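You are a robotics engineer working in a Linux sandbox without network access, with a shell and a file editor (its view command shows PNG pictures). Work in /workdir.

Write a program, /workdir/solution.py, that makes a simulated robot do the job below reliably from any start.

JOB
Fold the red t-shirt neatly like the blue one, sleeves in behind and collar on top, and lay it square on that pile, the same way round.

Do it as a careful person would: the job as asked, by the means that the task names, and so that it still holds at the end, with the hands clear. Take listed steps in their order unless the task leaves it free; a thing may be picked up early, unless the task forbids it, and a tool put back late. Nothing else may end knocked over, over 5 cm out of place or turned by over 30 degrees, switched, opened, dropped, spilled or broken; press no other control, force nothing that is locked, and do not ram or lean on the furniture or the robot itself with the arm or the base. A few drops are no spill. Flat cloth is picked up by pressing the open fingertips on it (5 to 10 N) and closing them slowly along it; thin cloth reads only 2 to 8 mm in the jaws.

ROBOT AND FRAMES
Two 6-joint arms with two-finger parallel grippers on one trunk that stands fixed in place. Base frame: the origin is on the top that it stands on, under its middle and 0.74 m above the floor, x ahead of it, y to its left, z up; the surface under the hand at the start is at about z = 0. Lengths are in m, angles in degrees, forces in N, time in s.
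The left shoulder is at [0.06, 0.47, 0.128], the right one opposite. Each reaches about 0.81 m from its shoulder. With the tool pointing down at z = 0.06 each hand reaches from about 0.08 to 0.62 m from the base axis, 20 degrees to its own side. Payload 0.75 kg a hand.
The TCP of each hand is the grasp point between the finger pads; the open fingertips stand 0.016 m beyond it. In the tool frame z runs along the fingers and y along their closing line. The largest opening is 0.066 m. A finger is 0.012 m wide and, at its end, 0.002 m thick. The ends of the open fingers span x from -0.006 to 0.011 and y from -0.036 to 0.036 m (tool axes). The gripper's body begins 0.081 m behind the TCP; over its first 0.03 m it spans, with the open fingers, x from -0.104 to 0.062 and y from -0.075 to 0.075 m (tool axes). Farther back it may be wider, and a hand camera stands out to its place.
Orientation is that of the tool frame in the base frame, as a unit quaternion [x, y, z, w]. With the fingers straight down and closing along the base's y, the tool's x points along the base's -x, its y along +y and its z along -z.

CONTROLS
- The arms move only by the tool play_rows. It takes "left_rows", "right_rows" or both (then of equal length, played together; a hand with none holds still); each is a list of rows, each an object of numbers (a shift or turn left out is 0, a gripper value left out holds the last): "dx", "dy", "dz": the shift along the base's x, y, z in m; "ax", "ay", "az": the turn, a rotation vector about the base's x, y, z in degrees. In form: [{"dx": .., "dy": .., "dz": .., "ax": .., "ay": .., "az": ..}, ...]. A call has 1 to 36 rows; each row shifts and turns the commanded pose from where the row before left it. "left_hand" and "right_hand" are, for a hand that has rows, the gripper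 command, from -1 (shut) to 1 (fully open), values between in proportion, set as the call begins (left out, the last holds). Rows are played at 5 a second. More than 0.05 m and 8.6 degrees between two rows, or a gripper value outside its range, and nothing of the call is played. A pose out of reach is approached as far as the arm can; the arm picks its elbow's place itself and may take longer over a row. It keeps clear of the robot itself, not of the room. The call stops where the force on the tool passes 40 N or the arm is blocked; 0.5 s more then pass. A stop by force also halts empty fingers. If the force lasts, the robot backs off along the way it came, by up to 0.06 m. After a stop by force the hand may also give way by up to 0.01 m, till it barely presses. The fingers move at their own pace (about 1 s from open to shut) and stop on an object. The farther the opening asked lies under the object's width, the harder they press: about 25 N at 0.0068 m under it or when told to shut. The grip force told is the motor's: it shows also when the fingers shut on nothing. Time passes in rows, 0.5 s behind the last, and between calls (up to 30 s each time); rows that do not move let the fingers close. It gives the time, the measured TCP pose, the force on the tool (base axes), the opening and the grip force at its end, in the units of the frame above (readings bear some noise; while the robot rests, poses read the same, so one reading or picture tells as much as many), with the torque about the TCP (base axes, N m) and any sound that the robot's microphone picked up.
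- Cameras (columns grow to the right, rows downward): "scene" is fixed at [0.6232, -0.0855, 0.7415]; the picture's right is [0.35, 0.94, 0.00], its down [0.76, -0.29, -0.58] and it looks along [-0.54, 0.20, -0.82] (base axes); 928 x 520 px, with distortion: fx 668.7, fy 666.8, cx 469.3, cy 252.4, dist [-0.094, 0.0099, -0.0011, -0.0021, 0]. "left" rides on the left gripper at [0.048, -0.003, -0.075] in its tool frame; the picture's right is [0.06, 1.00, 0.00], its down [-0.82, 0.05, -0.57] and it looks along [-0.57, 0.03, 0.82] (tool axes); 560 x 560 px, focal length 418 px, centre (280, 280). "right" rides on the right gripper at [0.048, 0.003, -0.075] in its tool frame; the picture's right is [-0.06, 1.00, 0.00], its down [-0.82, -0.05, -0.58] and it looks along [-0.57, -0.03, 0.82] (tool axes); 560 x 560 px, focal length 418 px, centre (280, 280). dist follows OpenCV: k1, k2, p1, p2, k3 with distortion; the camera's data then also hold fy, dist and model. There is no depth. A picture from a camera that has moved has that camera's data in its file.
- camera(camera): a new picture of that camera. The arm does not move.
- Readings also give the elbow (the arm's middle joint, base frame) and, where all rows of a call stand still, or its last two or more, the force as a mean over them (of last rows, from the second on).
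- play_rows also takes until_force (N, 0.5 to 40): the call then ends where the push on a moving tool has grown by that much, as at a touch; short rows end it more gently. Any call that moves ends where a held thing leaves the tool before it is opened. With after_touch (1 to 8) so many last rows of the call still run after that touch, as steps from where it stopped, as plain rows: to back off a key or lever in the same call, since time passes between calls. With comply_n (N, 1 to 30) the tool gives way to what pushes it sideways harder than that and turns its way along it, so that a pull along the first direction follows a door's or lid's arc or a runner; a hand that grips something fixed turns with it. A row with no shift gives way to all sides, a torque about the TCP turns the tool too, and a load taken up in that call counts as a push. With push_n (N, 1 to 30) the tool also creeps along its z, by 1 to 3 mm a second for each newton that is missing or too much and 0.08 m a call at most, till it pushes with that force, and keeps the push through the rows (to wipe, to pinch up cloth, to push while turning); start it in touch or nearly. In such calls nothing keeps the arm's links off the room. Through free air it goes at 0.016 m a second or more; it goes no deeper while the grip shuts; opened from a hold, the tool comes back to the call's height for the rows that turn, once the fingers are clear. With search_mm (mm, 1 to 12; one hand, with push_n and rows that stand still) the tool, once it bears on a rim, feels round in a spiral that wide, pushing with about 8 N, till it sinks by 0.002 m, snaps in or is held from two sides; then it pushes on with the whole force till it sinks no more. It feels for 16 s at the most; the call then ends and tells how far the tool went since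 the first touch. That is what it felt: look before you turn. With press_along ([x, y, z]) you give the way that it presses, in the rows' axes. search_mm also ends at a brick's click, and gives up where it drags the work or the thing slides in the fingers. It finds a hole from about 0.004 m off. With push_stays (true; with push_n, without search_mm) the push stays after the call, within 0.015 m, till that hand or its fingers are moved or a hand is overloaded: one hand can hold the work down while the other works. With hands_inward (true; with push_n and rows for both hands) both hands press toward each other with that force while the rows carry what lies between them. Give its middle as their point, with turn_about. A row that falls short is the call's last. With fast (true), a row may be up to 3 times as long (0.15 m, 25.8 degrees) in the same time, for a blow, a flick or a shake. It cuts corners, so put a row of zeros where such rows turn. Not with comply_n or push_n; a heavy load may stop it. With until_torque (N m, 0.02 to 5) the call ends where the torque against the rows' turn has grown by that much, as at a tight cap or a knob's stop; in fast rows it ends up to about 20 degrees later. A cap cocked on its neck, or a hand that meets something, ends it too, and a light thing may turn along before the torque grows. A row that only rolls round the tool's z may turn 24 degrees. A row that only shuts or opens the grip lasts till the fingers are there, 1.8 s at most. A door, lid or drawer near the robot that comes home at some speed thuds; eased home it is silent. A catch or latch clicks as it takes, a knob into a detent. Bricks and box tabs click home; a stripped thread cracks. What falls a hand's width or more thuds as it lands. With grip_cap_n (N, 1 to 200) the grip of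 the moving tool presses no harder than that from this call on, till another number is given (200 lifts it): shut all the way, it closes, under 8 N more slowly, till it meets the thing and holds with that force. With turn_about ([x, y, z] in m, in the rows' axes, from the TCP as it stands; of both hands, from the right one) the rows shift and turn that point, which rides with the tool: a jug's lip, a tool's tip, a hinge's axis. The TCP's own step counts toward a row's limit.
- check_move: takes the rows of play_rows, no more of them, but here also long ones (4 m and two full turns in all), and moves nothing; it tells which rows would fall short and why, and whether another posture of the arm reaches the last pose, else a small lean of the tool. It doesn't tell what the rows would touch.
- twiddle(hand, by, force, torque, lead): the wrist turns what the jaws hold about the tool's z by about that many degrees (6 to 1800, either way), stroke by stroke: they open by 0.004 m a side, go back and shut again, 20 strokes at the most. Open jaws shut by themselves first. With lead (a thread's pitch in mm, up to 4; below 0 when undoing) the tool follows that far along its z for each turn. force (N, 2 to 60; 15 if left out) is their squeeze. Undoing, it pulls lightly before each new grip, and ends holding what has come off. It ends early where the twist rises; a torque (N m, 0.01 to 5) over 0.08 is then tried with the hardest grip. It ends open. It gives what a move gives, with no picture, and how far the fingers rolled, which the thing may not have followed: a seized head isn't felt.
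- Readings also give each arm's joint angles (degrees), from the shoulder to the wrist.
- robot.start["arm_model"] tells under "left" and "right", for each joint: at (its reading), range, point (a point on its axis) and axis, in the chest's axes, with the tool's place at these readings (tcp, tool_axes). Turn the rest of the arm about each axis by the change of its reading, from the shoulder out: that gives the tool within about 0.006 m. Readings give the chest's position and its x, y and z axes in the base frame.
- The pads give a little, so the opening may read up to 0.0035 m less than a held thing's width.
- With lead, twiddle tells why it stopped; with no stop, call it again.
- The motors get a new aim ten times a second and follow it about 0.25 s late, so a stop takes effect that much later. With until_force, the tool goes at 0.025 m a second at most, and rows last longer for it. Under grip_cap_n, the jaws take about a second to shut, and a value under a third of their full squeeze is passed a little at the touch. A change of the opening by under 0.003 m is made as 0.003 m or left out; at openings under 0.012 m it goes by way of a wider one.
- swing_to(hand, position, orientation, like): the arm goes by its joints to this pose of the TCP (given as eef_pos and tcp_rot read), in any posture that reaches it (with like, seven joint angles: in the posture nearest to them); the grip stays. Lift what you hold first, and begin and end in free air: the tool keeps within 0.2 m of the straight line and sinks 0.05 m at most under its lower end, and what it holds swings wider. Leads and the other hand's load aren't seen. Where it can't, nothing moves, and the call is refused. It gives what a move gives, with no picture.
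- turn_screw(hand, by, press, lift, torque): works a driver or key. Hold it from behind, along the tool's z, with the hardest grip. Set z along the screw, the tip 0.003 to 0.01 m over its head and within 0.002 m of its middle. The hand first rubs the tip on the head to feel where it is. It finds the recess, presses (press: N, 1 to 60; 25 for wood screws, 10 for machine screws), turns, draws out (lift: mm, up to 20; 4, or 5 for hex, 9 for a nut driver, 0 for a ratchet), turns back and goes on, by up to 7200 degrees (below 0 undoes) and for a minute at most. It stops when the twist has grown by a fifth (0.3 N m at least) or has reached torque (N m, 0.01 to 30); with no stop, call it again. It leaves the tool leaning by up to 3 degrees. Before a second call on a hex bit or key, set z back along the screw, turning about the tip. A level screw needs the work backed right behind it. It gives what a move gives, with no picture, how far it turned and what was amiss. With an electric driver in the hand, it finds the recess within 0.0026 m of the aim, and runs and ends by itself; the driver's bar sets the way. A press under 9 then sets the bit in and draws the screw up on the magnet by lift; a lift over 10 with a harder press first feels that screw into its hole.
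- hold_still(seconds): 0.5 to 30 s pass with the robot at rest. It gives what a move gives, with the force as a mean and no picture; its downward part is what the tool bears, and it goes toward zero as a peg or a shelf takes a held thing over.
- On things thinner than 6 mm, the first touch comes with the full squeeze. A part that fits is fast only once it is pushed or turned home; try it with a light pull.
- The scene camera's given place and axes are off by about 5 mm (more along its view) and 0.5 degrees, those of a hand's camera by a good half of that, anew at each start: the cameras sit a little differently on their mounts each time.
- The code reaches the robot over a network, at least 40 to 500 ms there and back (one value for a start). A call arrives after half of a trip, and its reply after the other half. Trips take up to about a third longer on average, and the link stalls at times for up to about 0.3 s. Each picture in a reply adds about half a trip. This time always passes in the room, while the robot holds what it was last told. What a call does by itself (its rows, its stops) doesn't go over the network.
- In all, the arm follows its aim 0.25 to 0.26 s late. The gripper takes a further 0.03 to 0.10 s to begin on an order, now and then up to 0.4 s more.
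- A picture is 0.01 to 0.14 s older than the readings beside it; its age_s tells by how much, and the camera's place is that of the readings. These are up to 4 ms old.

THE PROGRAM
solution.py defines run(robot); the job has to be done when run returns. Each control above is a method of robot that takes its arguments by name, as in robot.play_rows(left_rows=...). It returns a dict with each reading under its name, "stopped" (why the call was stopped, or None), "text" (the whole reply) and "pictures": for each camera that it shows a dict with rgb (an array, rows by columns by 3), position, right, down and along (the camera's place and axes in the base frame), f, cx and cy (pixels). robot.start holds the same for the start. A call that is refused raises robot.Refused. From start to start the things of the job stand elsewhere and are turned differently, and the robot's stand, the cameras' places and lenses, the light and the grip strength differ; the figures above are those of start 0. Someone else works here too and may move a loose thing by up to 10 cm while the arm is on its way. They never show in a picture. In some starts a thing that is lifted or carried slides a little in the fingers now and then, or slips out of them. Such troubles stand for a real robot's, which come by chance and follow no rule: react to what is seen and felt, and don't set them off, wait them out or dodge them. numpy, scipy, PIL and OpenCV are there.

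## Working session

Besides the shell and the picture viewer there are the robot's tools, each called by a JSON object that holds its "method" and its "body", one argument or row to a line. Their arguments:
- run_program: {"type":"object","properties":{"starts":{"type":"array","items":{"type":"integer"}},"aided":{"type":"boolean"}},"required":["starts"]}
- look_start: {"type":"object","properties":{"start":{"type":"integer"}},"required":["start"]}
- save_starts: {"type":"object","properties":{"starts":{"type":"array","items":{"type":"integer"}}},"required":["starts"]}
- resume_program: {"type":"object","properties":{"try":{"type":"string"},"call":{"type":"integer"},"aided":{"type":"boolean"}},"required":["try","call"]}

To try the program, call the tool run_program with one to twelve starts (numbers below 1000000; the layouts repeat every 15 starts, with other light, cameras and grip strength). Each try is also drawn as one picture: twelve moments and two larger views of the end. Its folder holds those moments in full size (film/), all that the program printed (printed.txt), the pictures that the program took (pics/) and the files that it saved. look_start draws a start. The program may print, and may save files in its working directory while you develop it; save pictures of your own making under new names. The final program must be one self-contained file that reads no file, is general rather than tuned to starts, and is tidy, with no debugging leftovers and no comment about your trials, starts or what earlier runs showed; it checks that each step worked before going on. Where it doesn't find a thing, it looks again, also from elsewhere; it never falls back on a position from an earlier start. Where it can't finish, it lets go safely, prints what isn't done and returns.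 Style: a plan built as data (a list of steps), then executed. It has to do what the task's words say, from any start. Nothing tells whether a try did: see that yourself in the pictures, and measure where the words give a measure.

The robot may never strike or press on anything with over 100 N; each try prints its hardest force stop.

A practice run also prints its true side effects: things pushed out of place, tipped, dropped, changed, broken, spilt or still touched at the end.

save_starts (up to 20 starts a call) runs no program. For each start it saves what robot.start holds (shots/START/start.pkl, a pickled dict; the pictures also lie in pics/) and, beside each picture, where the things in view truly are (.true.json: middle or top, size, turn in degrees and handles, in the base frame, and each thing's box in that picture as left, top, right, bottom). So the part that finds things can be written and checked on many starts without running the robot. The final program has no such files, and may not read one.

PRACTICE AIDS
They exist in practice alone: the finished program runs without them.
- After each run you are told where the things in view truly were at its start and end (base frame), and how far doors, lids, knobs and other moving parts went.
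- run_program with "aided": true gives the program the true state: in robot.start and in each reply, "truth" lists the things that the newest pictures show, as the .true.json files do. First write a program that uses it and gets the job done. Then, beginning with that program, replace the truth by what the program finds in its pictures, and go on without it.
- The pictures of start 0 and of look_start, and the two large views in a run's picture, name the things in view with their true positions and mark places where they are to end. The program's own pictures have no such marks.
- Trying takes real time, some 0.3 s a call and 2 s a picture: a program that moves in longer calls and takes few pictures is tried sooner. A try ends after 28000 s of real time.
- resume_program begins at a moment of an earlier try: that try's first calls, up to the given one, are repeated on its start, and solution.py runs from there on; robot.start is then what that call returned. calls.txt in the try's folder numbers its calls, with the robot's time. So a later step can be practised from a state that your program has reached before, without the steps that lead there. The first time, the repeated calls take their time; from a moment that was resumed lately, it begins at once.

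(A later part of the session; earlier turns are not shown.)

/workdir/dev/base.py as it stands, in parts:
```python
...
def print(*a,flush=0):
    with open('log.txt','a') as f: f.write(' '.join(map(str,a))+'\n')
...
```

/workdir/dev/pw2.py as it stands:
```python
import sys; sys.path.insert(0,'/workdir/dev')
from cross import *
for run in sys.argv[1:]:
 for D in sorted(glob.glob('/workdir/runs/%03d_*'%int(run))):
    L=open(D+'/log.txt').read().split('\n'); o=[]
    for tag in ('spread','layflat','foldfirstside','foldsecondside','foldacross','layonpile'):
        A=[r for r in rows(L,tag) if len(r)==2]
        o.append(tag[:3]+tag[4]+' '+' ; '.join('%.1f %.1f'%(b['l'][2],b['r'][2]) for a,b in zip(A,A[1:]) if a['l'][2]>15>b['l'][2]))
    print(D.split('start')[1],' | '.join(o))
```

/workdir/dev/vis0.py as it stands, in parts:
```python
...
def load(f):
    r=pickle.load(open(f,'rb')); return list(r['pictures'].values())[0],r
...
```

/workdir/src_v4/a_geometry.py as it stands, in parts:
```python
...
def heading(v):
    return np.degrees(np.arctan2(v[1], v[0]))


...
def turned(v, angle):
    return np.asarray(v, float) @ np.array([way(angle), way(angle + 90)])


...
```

View /workdir/pics/m.png

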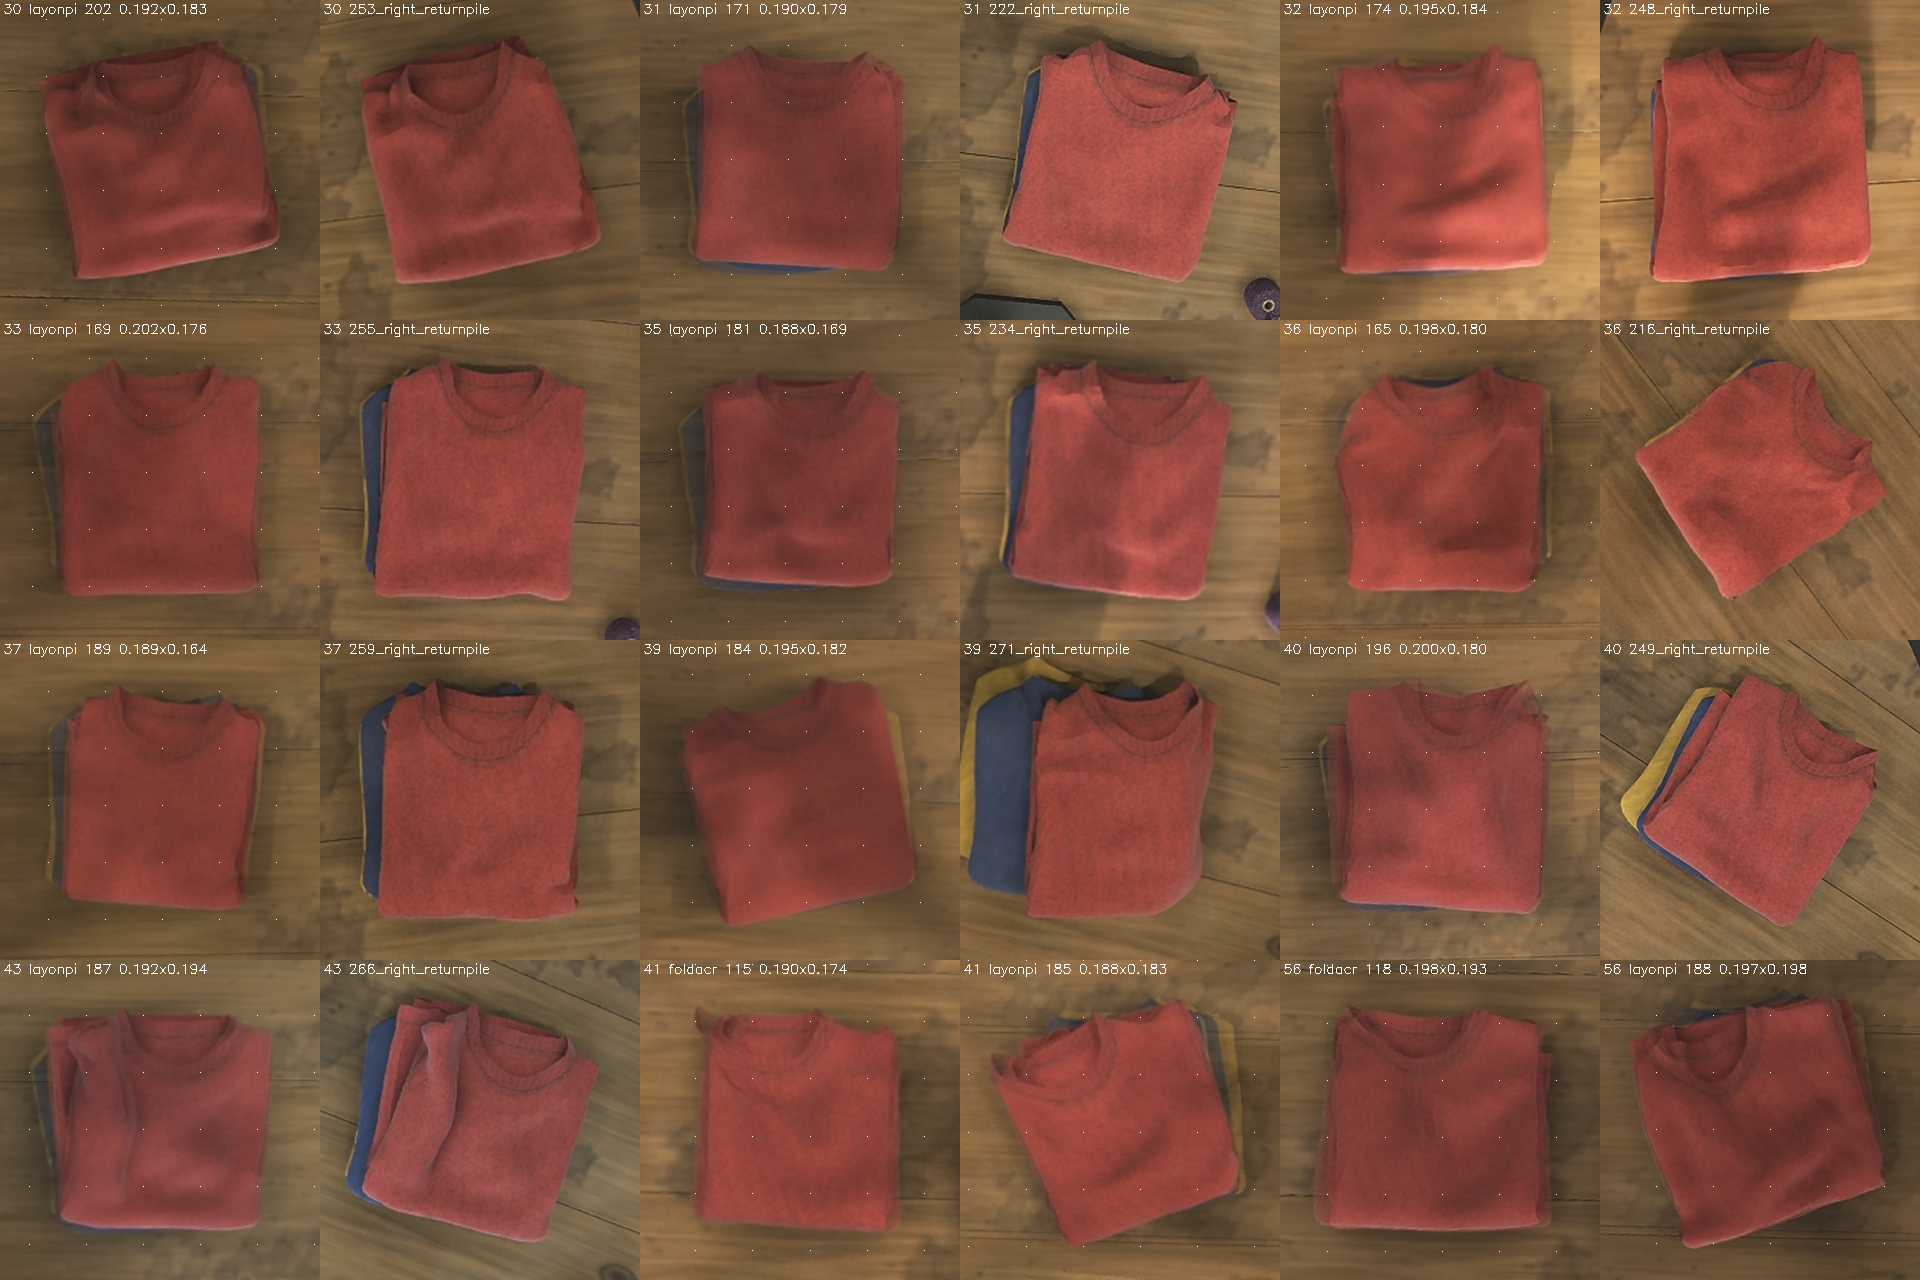

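```bash
cd /workdir && python3 dev/pw2.py 18 | cut -c1-200; cd dev;  python3 top.py 6 320 .25 18:41,56,43:layflat@0_2,foldfirstside,foldsecondside,turnlengthwise,foldacross
```

```text
30 spra 3.4 2.2 | layl 3.1 2.5 ; 2.5 3.1 | folf 4.0 3.4 | fols 3.1 4.0 | fola 6.2 6.8 | layn 6.2 5.0
31 spra 2.4 2.4 | layl 3.3 3.1 | folf 3.3 4.0 | fols 4.4 3.5 | fola 3.7 3.3 | layn 5.9 6.2
32 spra 3.4 2.5 | layl 4.0 4.0 | folf 4.7 4.3 | fols 2.5 4.3 | fola 3.1 4.3 | layn 7.1 5.6
33 spra 3.0 6.7 | layl 3.5 3.5 | folf 4.3 4.3 | fols 2.4 3.5 | fola 4.6 4.9 | layn 7.0 7.8
35 spra 4.6 2.3 | layl 3.2 3.4 | folf 4.0 3.8 | fols 6.8 2.5 | fola 3.4 3.2 | layn 4.4 5.7
36 spra 3.5 2.8 | layl 3.8 4.2 | folf 4.1 3.8 | fols 6.2 3.4 | fola 2.5 4.6 | layn 5.4 5.4
37 spra 4.3 2.2 | layl 3.4 4.1 | folf 4.6 4.2 | fols 2.5 3.8 | fola 2.9 3.1 | layn 8.0 6.5
39 spra 3.4 2.5 | layl 3.4 4.2 | folf 2.8 5.0 | fols 7.0 6.4 | fola 6.4 5.0 | layn 5.9 4.5
40 spra 2.2 0.0 ; 2.9 4.8 | layl 3.2 2.6 | folf 4.6 4.0 | fols 2.9 2.2 | fola 7.0 4.6 | layn 5.9 7.4
41 spra 3.4 4.3 ; 2.2 4.3 | layl 2.2 2.5 ; 1.9 3.7 | folf 4.3 4.0 | fols 2.5 3.4 | fola 3.4 5.0 | layn 6.8 5.0
43 spra 3.0 1.4 | layl 3.5 3.5 ; 2.7 2.4 | folf 4.6 4.1 | fols 3.0 3.8 | fola 2.2 6.2 | layn 3.2 5.9
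56 spra 3.6 3.4 | layl 1.5 2.2 ; 3.6 4.6 | folf 4.3 4.1 | fols 3.6 2.2 | fola 3.6 3.6 | layn 6.3 6.1
```

View /workdir/pics/m.png

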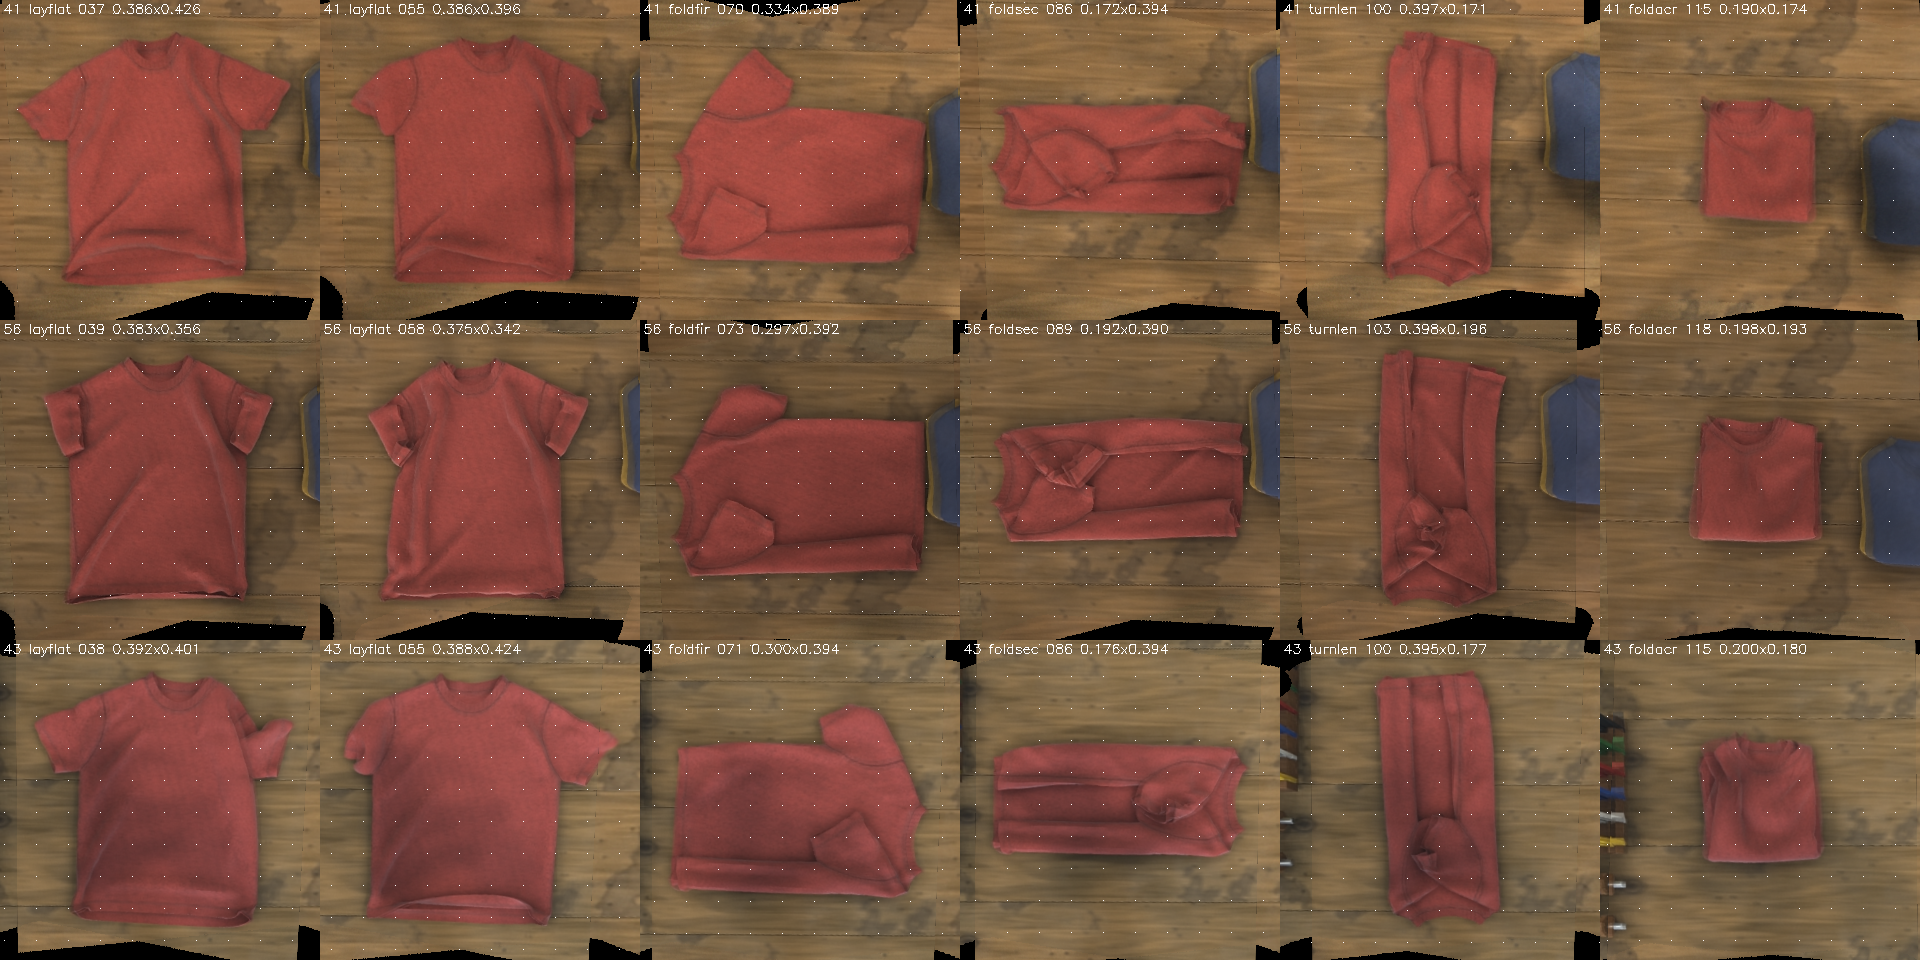

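```bash
cd /workdir/dev && cat > shove.py <<'E'
from lib import *
import re
np.set_printoptions(precision=0)
for run in sys.argv[1:]:
 for D in sorted(glob.glob('/workdir/runs/%03d_*'%int(run))):
    T={}; o=[]
    P=[l for l in open(D+'/log.txt') if 'fetchpile pile (' in l]
    if not P: continue
    a,b=[np.array(x.split(),float) for x in re.findall(r'\[([^\]]*)\]',P[-1])[1:3]]
    last=None
    for f in sorted(glob.glob(D+'/shot_*pile.pkl'))+glob.glob(D+'/shot_*end.pkl'):
        r=pickle.load(open(f,'rb')); t={x['name'].split()[1]:x for x in r.get('truth') or [] if 'shirt' in x['name']}; T.update(t)
        tag=f.split('_')[-1][:-4]
        if tag=='fetchpile': est=(1000*(a-T['blue']['centre'][:2]),heading(b)-T['blue']['yaw']-90); B0=np.array(T['blue']['centre'][:2])
        if tag in('nearreturnpile','returnpile','end') and 'merino' in t and 'blue' in t:
            h=t['blue']['yaw']+90; c=np.array(t['blue']['centre'][:2]); R=t['merino']
            if not o: o.append('bluemoved %s'%(1000*(c-B0)))
            s=str(1000*turned(np.array(R['centre'][:2])-c,-h))
            if s!=last: o.append(s)
            last=s
    print(D[-2:],'est-true %s %.0f'%est,*o)
E
python3 shove.py 14 17; python3 - <<'E'
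import pickle,glob
r=pickle.load(open(sorted(glob.glob('/workdir/runs/017_start27/shot_*returnpile.pkl'))[1],'rb'))
for t in r['truth']:
    if 'shirt' in t['name']: print(t)
E
grep "returnpile" ../runs/018_start39/log.txt | grep -v " r .* l \| l .* r " | cut -c19-110 | sed -n '1,48p'
```

```text
15 est-true [-4. -2.] -1 bluemoved [-1.  0.] [-9.  8.] [-8.  6.] [-8.  5.]
16 est-true [-3. -1.] 1 bluemoved [0. 0.] [-2. -1.] [-2. -3.] [-2. -4.]
17 est-true [-4. -3.] 1 bluemoved [0. 0.] [-12.  -2.] [-11.  -5.] [-12.  -6.]
18 est-true [-6.  3.] -1 bluemoved [0. 0.] [-6. -1.] [-4. -5.] [-4. -6.]
19 est-true [-2. -1.] 1 bluemoved [0. 0.] [-5.  2.] [-4. -3.]
21 est-true [ 0. -2.] 1 bluemoved [-1. -1.] [-18.  -7.] [-18.  -9.] [-17. -11.] [-14. -11.]
22 est-true [1. 3.] -1 bluemoved [0. 0.] [-8. -2.] [-6. -7.]
23 est-true [-5.  2.] 1 bluemoved [0. 0.] [-9. -4.] [-7. -6.] [-6. -7.]
25 est-true [-5.  1.] -0 bluemoved [0. 0.] [ 6. -1.] [ 8. -1.] [ 8. -3.]
27 est-true [-2.  2.] -0 bluemoved [0. 0.] [-10.  -0.] [-10.  -3.] [-9. -2.]
29 est-true [0. 2.] -1 bluemoved [0. 0.] [-14.  -6.] [-13.  -8.] [-13.  -9.]
15 est-true [-4. -2.] -0 bluemoved [0. 0.] [-10.   4.] [-7. -3.] [-6. -8.]
16 est-true [-3. -2.] 1 bluemoved [0. 0.] [ 4. -0.] [ 5. -6.] [ 6. -8.]
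17 est-true [-3. -2.] 1 bluemoved [0. 0.] [-11.   2.] [-10.  -5.] [-10.  -7.]
18 est-true [-5.  1.] -0 bluemoved [0. 0.] [-6.  1.] [-6. -8.] [ -5. -12.] [ -4. -11.]
19 est-true [-3. -1.] -0 bluemoved [0. 0.] [-7.  5.] [-4.  0.] [-4. -4.]
21 est-true [ 0. -1.] 1 bluemoved [0. 0.] [-14.  -8.] [-13. -12.] [-14. -16.] [-11. -16.]
22 est-true [2. 4.] -0 bluemoved [0. 0.] [-9. -3.] [ -7. -13.] [ -7. -16.]
23 est-true [-4.  2.] 0 bluemoved [0. 0.] [-8. -5.] [ -7. -10.] [ -7. -12.]
25 est-true [-6.  2.] -0 bluemoved [0. 0.] [-5. -7.] [ -5. -13.] [ -4. -16.]
26 est-true [ 0. -3.] 0 bluemoved [0. 0.] [-18.   2.] [-15.  -1.] [-14.  -4.]
27 est-true [-3.  0.] 1 bluemoved [-6. -2.] [-4.  2.] [-3. -1.] [-4. -3.]
29 est-true [0. 2.] -1 bluemoved [0. 0.] [-8. -9.] [ -7. -14.] [ -7. -17.]
{'name': 'red merino t-shirt', 'centre': [0.313, -0.258, 0.053], 'corners': [[0.219, -0.33, 0.05], [0.388, -0.355, 0.047], [0.404, -0.185, 0.056], [0.232, -0.171, 0.051]], 'top_z': 0.084, 'own_corners': [[0.388, -0.219, 0.051], [0.384, -0.271, 0.058], [0.339, -0.278, 0.054], [0.337, -0.293, 0.067]], 'lies_open': 0.27, 'neck': [0.401, -0.268, 0.051]}
{'name': 'folded blue t-shirt', 'centre': [0.316, -0.257, 0.03], 'size': [0.18, 0.199, 0.02], 'yaw': -93.0, 'tilt': 0, 'foot_top_z': [0.02, 0.041]}
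{'name': 'folded yellow t-shirt', 'centre': [0.324, -0.255, 0.01], 'size': [0.18, 0.199, 0.02], 'yaw': -93.0, 'tilt': 0, 'foot_top_z': [-0.002, 0.022]}
begin
#186 t385 l [0.327 0.304 0.344] [ 0  8 -1] e [-2  4 14] F [ 1 -1  2] w65.8 
#187 t389 r [ 0.162 -0.096  0.166] [13 10  3] e [ 0 -2  6] F [0 1 2] w65.8 
#188 t390 r [ 0.164 -0.095  0.061] [14 12  2] e [ 1 -1  1] F [0 1 2] w65.8 
moved 0.021
#190 t394 r [ 0.163 -0.093  0.01 ] [13 12  3] e [ 0  1 -1] F [1 1 2] w65.8 
#191 t395 r [ 0.162 -0.094  0.009] [13 12  3] e [-1  0 -2] F [0 1 0] w65.8 
#192 t396 r [ 0.181 -0.094  0.01 ] [13 12  2] e [-5 -5 -1] F [-2 -3  1] w65.8 
#193 t398 r [ 0.207 -0.084  0.01 ] [11 12  2] e [-2  2 -1] F [-2 -4  1] w65.8 
#194 t400 r [ 0.231 -0.082  0.01 ] [ 9 12  2] e [-1  0 -1] F [-2 -4  1] w65.8 
#195 t402 r [ 0.209 -0.089  0.101] [ 9 12  1] e [  7  -1 -10] F [-1  0 -2] w65.8 
#196 t405 r [ 0.229 -0.083  0.433] [-99  25  51] e [1 9 0] F [ 0  0 -2] w65.8 
pile ([ 0.349 -0.076] [0.968 0.25 ] 0.197 0.178)
home [0.016 0.456] 13.458
SETBACK the pile is not in its place 
begin
#200 t411 r [ 0.328 -0.302  0.338] [0 7 1] e [-1 -3  8] F [-2 -2 -3] w65.8 
#201 t414 l [0.346 0.052 0.154] [-75   2 -11] e [-4  5 -6] F [-3  5 -2] w65.8 
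#202 t415 l [0.351 0.047 0.066] [-76   3 -12] e [ 0 -1  6] F [ 1 -1  1] w65.8 
moved 0.007
#204 t418 l [0.351 0.046 0.009] [-76   3 -12] e [ 1 -1 -2] F [0 0 2] w65.8 
#205 t419 l [0.349 0.049 0.008] [-76   3 -12] e [-1  1 -3] F [-2  1  1] w65.8 
#206 t422 l [0.353 0.021 0.011] [-76   3 -11] e [1 4 0] F [-3  6  1] w65.8 
#207 t424 l [ 0.356 -0.012  0.009] [-77   3 -12] e [ 2  0 -2] F [-3  6  0] w65.8 
#208 t426 l [ 0.358 -0.041  0.011] [-78   3 -12] e [1 1 0] F [-4  7 -1] w65.8 
#209 t428 l [ 0.358 -0.065  0.012] [-79   3 -16] e [1 0 1] F [-3  7  2] w65.8 
#210 t429 l [ 0.36  -0.088  0.013] [-80   3 -20] e [3 0 2] F [-2  7  1] w65.8 
#211 t431 l [ 0.359 -0.111  0.013] [-81   4 -24] e [2 0 2] F [-2  7  5] w65.8 
#212 t433 l [ 0.357 -0.137  0.013] [-82   5 -31] e [ 0 -3  2] F [1 1 4] w65.8 
#213 t434 l [ 0.354 -0.157  0.013] [-83   4 -38] e [-3 -1  2] F [-2  6  7] w65.8 
#214 t436 l [ 0.354 -0.169  0.005] [-84   4 -41] e [-3  9 -6] F [ 1  0 -1] w65.8 stopped in 
#215 t438 l [ 0.351 -0.142  0.099] [-84   4 -41] e [-2 -2 -6] F [ 0  0 -2] w65.8 
#216 t440 l [0.339 0.29  0.355] [-1 12  2] e [  9 -11  24] F [ 3 -3  2] w65.8 
#217 t444 r [ 0.31  -0.144  0.424] [-113   25   31] e [ 0 -1 -5] F [-1 -2 -2] w65.8 
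pile ([ 0.349 -0.283] [0.983 0.181] 0.197 0.178)
home [0.015 0.249] 9.452
SETBACK the pile is not in its place 
begin
#221 t449 r [ 0.35  -0.163  0.162] [-79   1 -11] e [-4 -2  2] F [-3 -4 -2] w65.8 
#222 t450 r [ 0.357 -0.161  0.062] [-80   2 -12] e [3 0 2] F [1 0 1] w65.8 
#223 t453 r [ 0.354 -0.163  0.016] [-80   2 -12] e [ 0 -2  5] F [0 0 9] w66.1 
#224 t454 r [ 0.354 -0.163  0.016] [-80   2 -12] e [ 0 -2  5] F [-3 -4 16] w66.1 
#225 t456 r [ 0.353 -0.164  0.018] [-80   4 -10] e [-3 25  7] F [-3 -4  0] w65.8 stopped in 
#226 t459 r [ 0.356 -0.207  0.017] [-82   2 -11] e [-2 12  4] F [2 6 6] w65.8 
#227 t462 r [ 0.361 -0.248  0.017] [-84   1 -12] e [1 1 4] F [1 7 7] w65.8 
#228 t464 r [ 0.363 -0.265  0.017] [-85   2 -11] e [1 6 4] F [ 2  9 12] w65.8 
#229 t466 r [ 0.364 -0.279  0.018] [-86   2 -11] e [ 1 13  5] F [-2 -2  1] w65.8 stopped in 
#230 t468 r [ 0.363 -0.3    0.019] [-87   2 -11] e [ 0 15  6] F [1 8 6] w65.8 
```

```bash
cd /workdir && ls && wc -l src/* && cat src/a_geometry.py src/b_vision.py
```

```text
dev
pics
runs
shots
solution.py
src
src_v1
src_v2
src_v3
src_v4
start0
  141 src/a_geometry.py
  176 src/b_vision.py
   92 src/c_shape.py
  144 src/d_arms.py
   81 src/e_carry.py
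  470 src/f_job.py
   64 src/g_plan.py
 1168 total
"""Spreads the red t-shirt, folds it like the blue one and lays it on that pile."""
import collections
import contextlib
import itertools

import cv2
import numpy as np
from scipy.optimize import least_squares
from scipy.spatial.transform import Rotation


class Trouble(Exception):
    """A step did not have the result that it should have."""


class Missed(Trouble):
    """A step broke off without harm and can simply be begun again."""


def expect(condition, complaint, kind=Trouble):
    if not condition:
        raise kind(complaint)


# ---------------------------------------------------------------- plane geometry

X, Y = np.eye(2)


def unit(v):
    return np.asarray(v, float) / (np.linalg.norm(v) + 1e-12)


def heading(v):
    return np.degrees(np.arctan2(v[1], v[0]))


def way(angle):
    return np.array([np.cos(np.radians(angle)), np.sin(np.radians(angle))])


def turned(v, angle):
    return np.asarray(v, float) @ np.array([way(angle), way(angle + 90)])


def wrap(angle, period=360):
    return (angle + period / 2) % period - period / 2


# ---------------------------------------------------------------- the arms
# A pose is [x, y, z, yaw, lean x, lean y] of the fingertips. At yaw 0 the jaws close
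# along y; the lean, in degrees from straight down, is the way that the fingers point.

HANDS = ("left", "right")
SIDE = {"left": 1, "right": -1}
SHOULDER = {hand: np.array([0.06, 0.47 * SIDE[hand], 0.128]) for hand in HANDS}
UPPER_ARM, FOREARM, WIDE_OPEN, TRUNK_RADIUS = 0.306, 0.3, 0.066, 0.04
WRIST, TCP, FINGERTIP = np.array([(0, 0, -0.2), (0, 0, 0), (0.002, 0, 0.016)])  # in the tool frame
DOWN = Rotation.from_quat([0, 1, 0, 0])
GRIPPER_BALLS = np.array([
    (0, 0, -0.02, 0.015), (0, 0, -0.055, 0.028), (0, 0.055, -0.09, 0.028), (0, -0.055, -0.09, 0.028),
    (0, 0, -0.1, 0.038), (-0.078, 0, -0.1, 0.034), (0.048, 0, -0.085, 0.018),
    (0, 0, -0.15, 0.038), (0, 0, -0.2, 0.042)])


def leaning(lean):
    return Rotation.from_rotvec([lean[1], -lean[0], 0], degrees=True)


def attitude(pose):
    return leaning(pose[4:]) * Rotation.from_euler("z", pose[3], degrees=True) * DOWN


def on_tool(pose, points):
    return pose[:3] + attitude(pose).apply(points - FINGERTIP)


def as_pose(hand, tcp, rotation):
    along = rotation.apply([0, 0, 1])
    lean = unit(along[:2]) * np.degrees(np.arccos(np.clip(-along[2], -1, 1)))
    yaw = heading((leaning(lean).inv() * rotation).apply([-1, 0, 0]))
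    out = heading(tcp + rotation.apply(WRIST) - SHOULDER[hand])
    return np.r_[tcp + rotation.apply(FINGERTIP), out + wrap(yaw - out), lean]


def shifted(pose, across=(0, 0), up=0.0):
    return pose + np.r_[across, up, 0, 0, 0]


def posture(hand, pose):
    """Wrist and elbow as seen from the shoulder, the wrist's bend (down, sideways) and its roll."""
    wrist = on_tool(pose, WRIST) - SHOULDER[hand]
    out = heading(wrist)
    span = np.clip(np.linalg.norm(wrist), 0.05, UPPER_ARM + FOREARM - 1e-6)
    slope = np.arctan2(np.hypot(*wrist[:2]), wrist[2])
    slope += np.arccos((FOREARM ** 2 + span ** 2 - UPPER_ARM ** 2) / (2 * FOREARM * span))
    forearm = Rotation.from_euler("ZY", [np.radians(out), slope])
    twist, pitch, roll = (forearm.inv() * attitude(pose)).as_euler("ZYZ", degrees=True)
    roll = out - pose[3] + wrap(roll - out + pose[3])
    return wrist, wrist - forearm.apply([0, 0, FOREARM]), pitch * way(twist), roll


def strain(hand, pose):
    """1 where the pose lies too far out for the arm, -1 where too near or the wrist too straight, else 0."""
    wrist, _, bend, _ = posture(hand, pose)
    if np.linalg.norm(wrist) > 0.586 or np.linalg.norm(bend) > 118:
        return 1
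    straight = bend[0] + 0.3 * abs(bend[1]) < 16
    return -1 if straight or np.hypot(*wrist[:2]) < (0.23 if wrist[2] < 0.25 else 0.1) else 0


def meets_trunk(pose):
    centres = on_tool(pose, GRIPPER_BALLS[:, :3])
    return (np.hypot(*centres[:, :2].T) - GRIPPER_BALLS[:, 3]).min() < TRUNK_RADIUS


def within_reach(hand, pose):
    """The pose, leant and rolled as little as the arm needs to get there."""
    pose = np.array(pose, float)
    out = unit(pose[:2] - SHOULDER[hand][:2])
    for _ in range(90):
        need = strain(hand, pose) * out - meets_trunk(pose) * X
        if not need.any():
            break
        pose[4:] += need
    roll = posture(hand, pose)[3]
    pose[3] += roll - np.clip(roll, -165, 165)
    return pose


def arm_balls(hand, pose):
    """Centres and radii of balls that cover the gripper and the forearm."""
    wrist, elbow, _, _ = posture(hand, pose)
    forearm = SHOULDER[hand] + np.linspace(wrist, elbow, 7)[1:]
    centres = np.vstack([on_tool(pose, GRIPPER_BALLS[:, :3]), forearm])
    return centres, np.r_[GRIPPER_BALLS[:, 3], [0.04] * len(forearm)]


def gap_between(poses):
    (a, ra), (b, rb) = (arm_balls(hand, poses[hand]) for hand in HANDS)
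    return (np.linalg.norm(a[:, None] - b, axis=2) - ra[:, None] - rb).min()
# ---------------------------------------------------------------- pictures

class Grid:
    """A level raster in the base frame: rows run along x, columns along y."""

    def __init__(self, low, high, cell):
        self.low, self.cell = np.array(low, float), cell
        self.shape = tuple(np.round((np.array(high) - self.low) / cell).astype(int))
        self.xy = self.low + cell * np.moveaxis(np.indices(self.shape), 0, -1)

    def place(self, index):
        return self.low + self.cell * np.asarray(index)

    def sample(self, image, xy):
        index = np.round((np.asarray(xy) - self.low) / self.cell).astype(int)
        index = np.clip(index, 0, np.array(self.shape) - 1)
        return image[index[..., 0], index[..., 1]]


TABLE = Grid((0.0, -0.85), (0.75, 0.85), 0.002)


def blur(image, sigma):
    return cv2.GaussianBlur(np.asarray(image, np.float32), (0, 0), sigma)


def morph(mask, operation, radius):
    disc = cv2.getStructuringElement(cv2.MORPH_ELLIPSE, (2 * radius + 1,) * 2)
    return cv2.morphologyEx(mask.astype(np.uint8), operation, disc) > 0


def blur_within(image, mask, sigma):
    return blur(image * mask, sigma) / (blur(mask, sigma) + 1e-6)


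def finger_zone(shape, opening):
    """The part of a hand camera's picture in which its own fingers can show."""
    zone = np.zeros(shape, np.uint8)
    rim = np.array([(-600, 330), (160, 125), (195, 240), (85, 560), (-600, 560)], float)
    rim[:, 0] += (WIDE_OPEN - opening) / 2 * np.array([0, 4300, 4500, 11000, 0])
    for outline in (rim, rim * (-1, 1) + (560, 0)):
        cv2.fillPoly(zone, [np.round(outline * shape[0] / 560).astype(np.int32)], 1)
    return zone > 0


class View:
    """A picture, its colour classes and its camera, whose pose can be corrected."""

    def __init__(self, picture, tcp=None, opening=WIDE_OPEN):
        self.rgb = np.asarray(picture["rgb"], np.float32)
        self.position = np.array(picture["position"], float)
        self.axes = np.array([picture[key] for key in ("right", "down", "along")], float)
        self.focal = np.array([picture["f"], picture.get("fy") or picture["f"]])
        self.centre = np.array([picture["cx"], picture["cy"]])
        self.lens = np.array([0] * 5 if picture.get("dist") is None else picture["dist"][:5], float)
        self.fix = np.zeros(6)
        fingers = np.zeros(self.rgb.shape[:2], bool)
        if tcp is None:
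            self.pivot, self.doubt = self.position, np.repeat([np.radians(0.3), 0.004], 3)
        else:
            self.pivot, self.doubt = np.array(tcp, float), np.repeat([np.radians(3), 0.005], 3)
            fingers = finger_zone(fingers.shape, opening)
        self.light = np.log(self.rgb.mean(2) + 4)
        red, green, blue = np.moveaxis(np.log(blur(self.rgb, 1.2) + 4), 2, 0)
        warm, yellow = red - green, green - blue
        brown = ~fingers & (warm > 0.1) & (warm < 0.45) & (yellow > 0.2) & (yellow < 0.7)
        if brown.mean() > 0.02:  # the table top serves as the white balance
            warm, yellow = warm - np.median(warm[brown]) + 0.25, yellow - np.median(yellow[brown]) + 0.39
        red = (warm - yellow > 0.22) & (warm > 0.42) & (yellow < 0.32)
        wood = (abs(warm - 0.25) < 0.13) & (abs(yellow - 0.39) < 0.19)
        blue = (yellow < 0) & (warm + yellow < -0.06)
        self.clear = ~morph(morph(fingers & ~(red | wood | blue), cv2.MORPH_OPEN, 6), cv2.MORPH_DILATE, 6)
        self.red, self.wood, self.blue = (mask & self.clear for mask in (red, wood, blue))

    def camera(self, fix=None):
        fix = self.fix if fix is None else fix
        turn = Rotation.from_rotvec(fix[:3])
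        return self.pivot + turn.apply(self.position - self.pivot) + fix[3:], turn.apply(self.axes)

    def distort(self, p):
        k1, k2, p1, p2, k3 = self.lens
        x, y = p[..., 0], p[..., 1]
        r = np.minimum(x * x + y * y, 2)
        gain = 1 + r * (k1 + r * (k2 + r * k3))
        return np.stack([x * gain + 2 * p1 * x * y + p2 * (r + 2 * x * x),
                         y * gain + 2 * p2 * x * y + p1 * (r + 2 * y * y)], -1)

    def pixels(self, xy, z=0.0):
        position, axes = self.camera()
        seen = (np.asarray(xy) - position[:2]) @ axes[:, :2].T + (z - position[2]) * axes[:, 2]
        flat = np.clip(seen[..., :2] / np.maximum(seen[..., 2:], 1e-6), -3, 3)
        return self.centre + self.focal * (self.distort(flat) if self.lens.any() else flat)

    def ground(self, pixels, z=0.0, fix=None):
        position, axes = self.camera(fix)
        flat = bent = (np.asarray(pixels, float) - self.centre) / self.focal
        for _ in range(5 if self.lens.any() else 0):
            flat = flat + bent - self.distort(flat)
        rays = flat @ axes[:2] + axes[2]
        return position[:2] + rays[..., :2] * (z - position[2]) / np.minimum(rays[..., 2:], -1e-3)

    def aim(self):
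        """The place on the table that shows where there is the most room between the fingers."""
        row = int(0.66 * len(self.clear))
        return self.ground((np.flatnonzero(self.clear[row]).mean(), row))

    def from_above(self, layers, grid=TABLE, z=0.0):
        """The named layers as seen on the level plane at height z."""
        where = self.pixels(grid.xy, z).astype(np.float32)
        images = []
        for layer in (getattr(self, name) for name in layers):
            image = cv2.remap(layer.astype(np.float32), where, None, cv2.INTER_LINEAR)
            images.append(image > 0.5 if layer.dtype == bool else image)
        return images

    def grain(self):
        """The pattern of the bare table top, zero elsewhere."""
        light, wood = self.from_above(("light", "wood"))
        wood = morph(morph(wood, cv2.MORPH_CLOSE, 2), cv2.MORPH_ERODE, 5)
        return np.tanh((blur_within(light, wood, 1.2) - blur_within(light, wood, 6)) / 0.08) * wood


def matches(a, b, search, size):
    """Places that show the same patch of table in two grain pictures."""
    a, b = (np.pad(image, search) for image in (a, b))
    found = []
    for i, j in itertools.product(*(range(search, n - search - size, size // 2) for n in a.shape)):
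        patch = a[i:i + size, j:j + size]
        window = b[i - search:i + size + search, j - search:j + size + search]
        if min(np.count_nonzero(patch), np.count_nonzero(window)) < 0.6 * size ** 2:
            continue
        energy = cv2.matchTemplate(window ** 2, (patch != 0).astype(np.float32), cv2.TM_CCORR)
        own = (patch ** 2).sum()
        score = cv2.matchTemplate(window, patch, cv2.TM_CCORR) / np.sqrt(own * np.maximum(energy, own / 4))
        _, best, _, (c, r) = cv2.minMaxLoc(score)
        if best < 0.5 or not (0 < r < 2 * search and 0 < c < 2 * search):
            continue
        before, after = np.array([score[r - 1, c], score[r, c - 1]]), np.array([score[r + 1, c], score[r, c + 1]])
        sharpness = 2 * best - before - after
        if sharpness.min() > 0.015:
            here = np.array([i, j]) - search + (size - 1) / 2
            found.append((here, here + (r, c) - search + (after - before) / (2 * sharpness)))
    if len(found) < 6:
        return None
    here, there = (TABLE.place(side) for side in zip(*found))
    _, agree = cv2.estimateAffine2D(here, there, ransacReprojThreshold=0.003 + search * 0.0001)
    agree = agree.ravel() > 0
    return (here[agree], there[agree]) if agree.sum() >= 6 else None


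def register(views, chart=None):
    """Corrects the cameras so that their pictures of the table agree with each other and the chart."""
    doubt = np.array([view.doubt for view in views])
    ties = []

    def misfit(x):
        fixes = x.reshape(-1, 6) * doubt
        parts = [x]
        for i, here, j, there in ties:
            gap = views[i].ground(here, fix=fixes[i])
            gap -= views[j].ground(there, fix=fixes[j]) if j < len(views) else there
            parts.append(np.arcsinh(gap.ravel() / 0.001) / 2)
        return np.concatenate(parts)

    for search, size in ((55, 56), (16, 48), (6, 40)):
        grains = [view.grain() for view in views] + ([] if chart is None else [chart])
        ties.clear()
        for i, j in itertools.combinations(range(len(grains)), 2):
            pairs = matches(grains[i], grains[j], search, size)
            if pairs:
                ties.append((i, views[i].pixels(pairs[0]), j, views[j].pixels(pairs[1]) if j < len(views) else pairs[1]))
        if ties:
            first = (np.array([view.fix for view in views]) / doubt).ravel()
            for view, fix in zip(views, least_squares(misfit, first, method="lm").x.reshape(-1, 6) * doubt):
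                view.fix = fix
    return [sum(len(tie[1]) for tie in ties if k in (tie[0], tie[2])) for k in range(len(views))]
```

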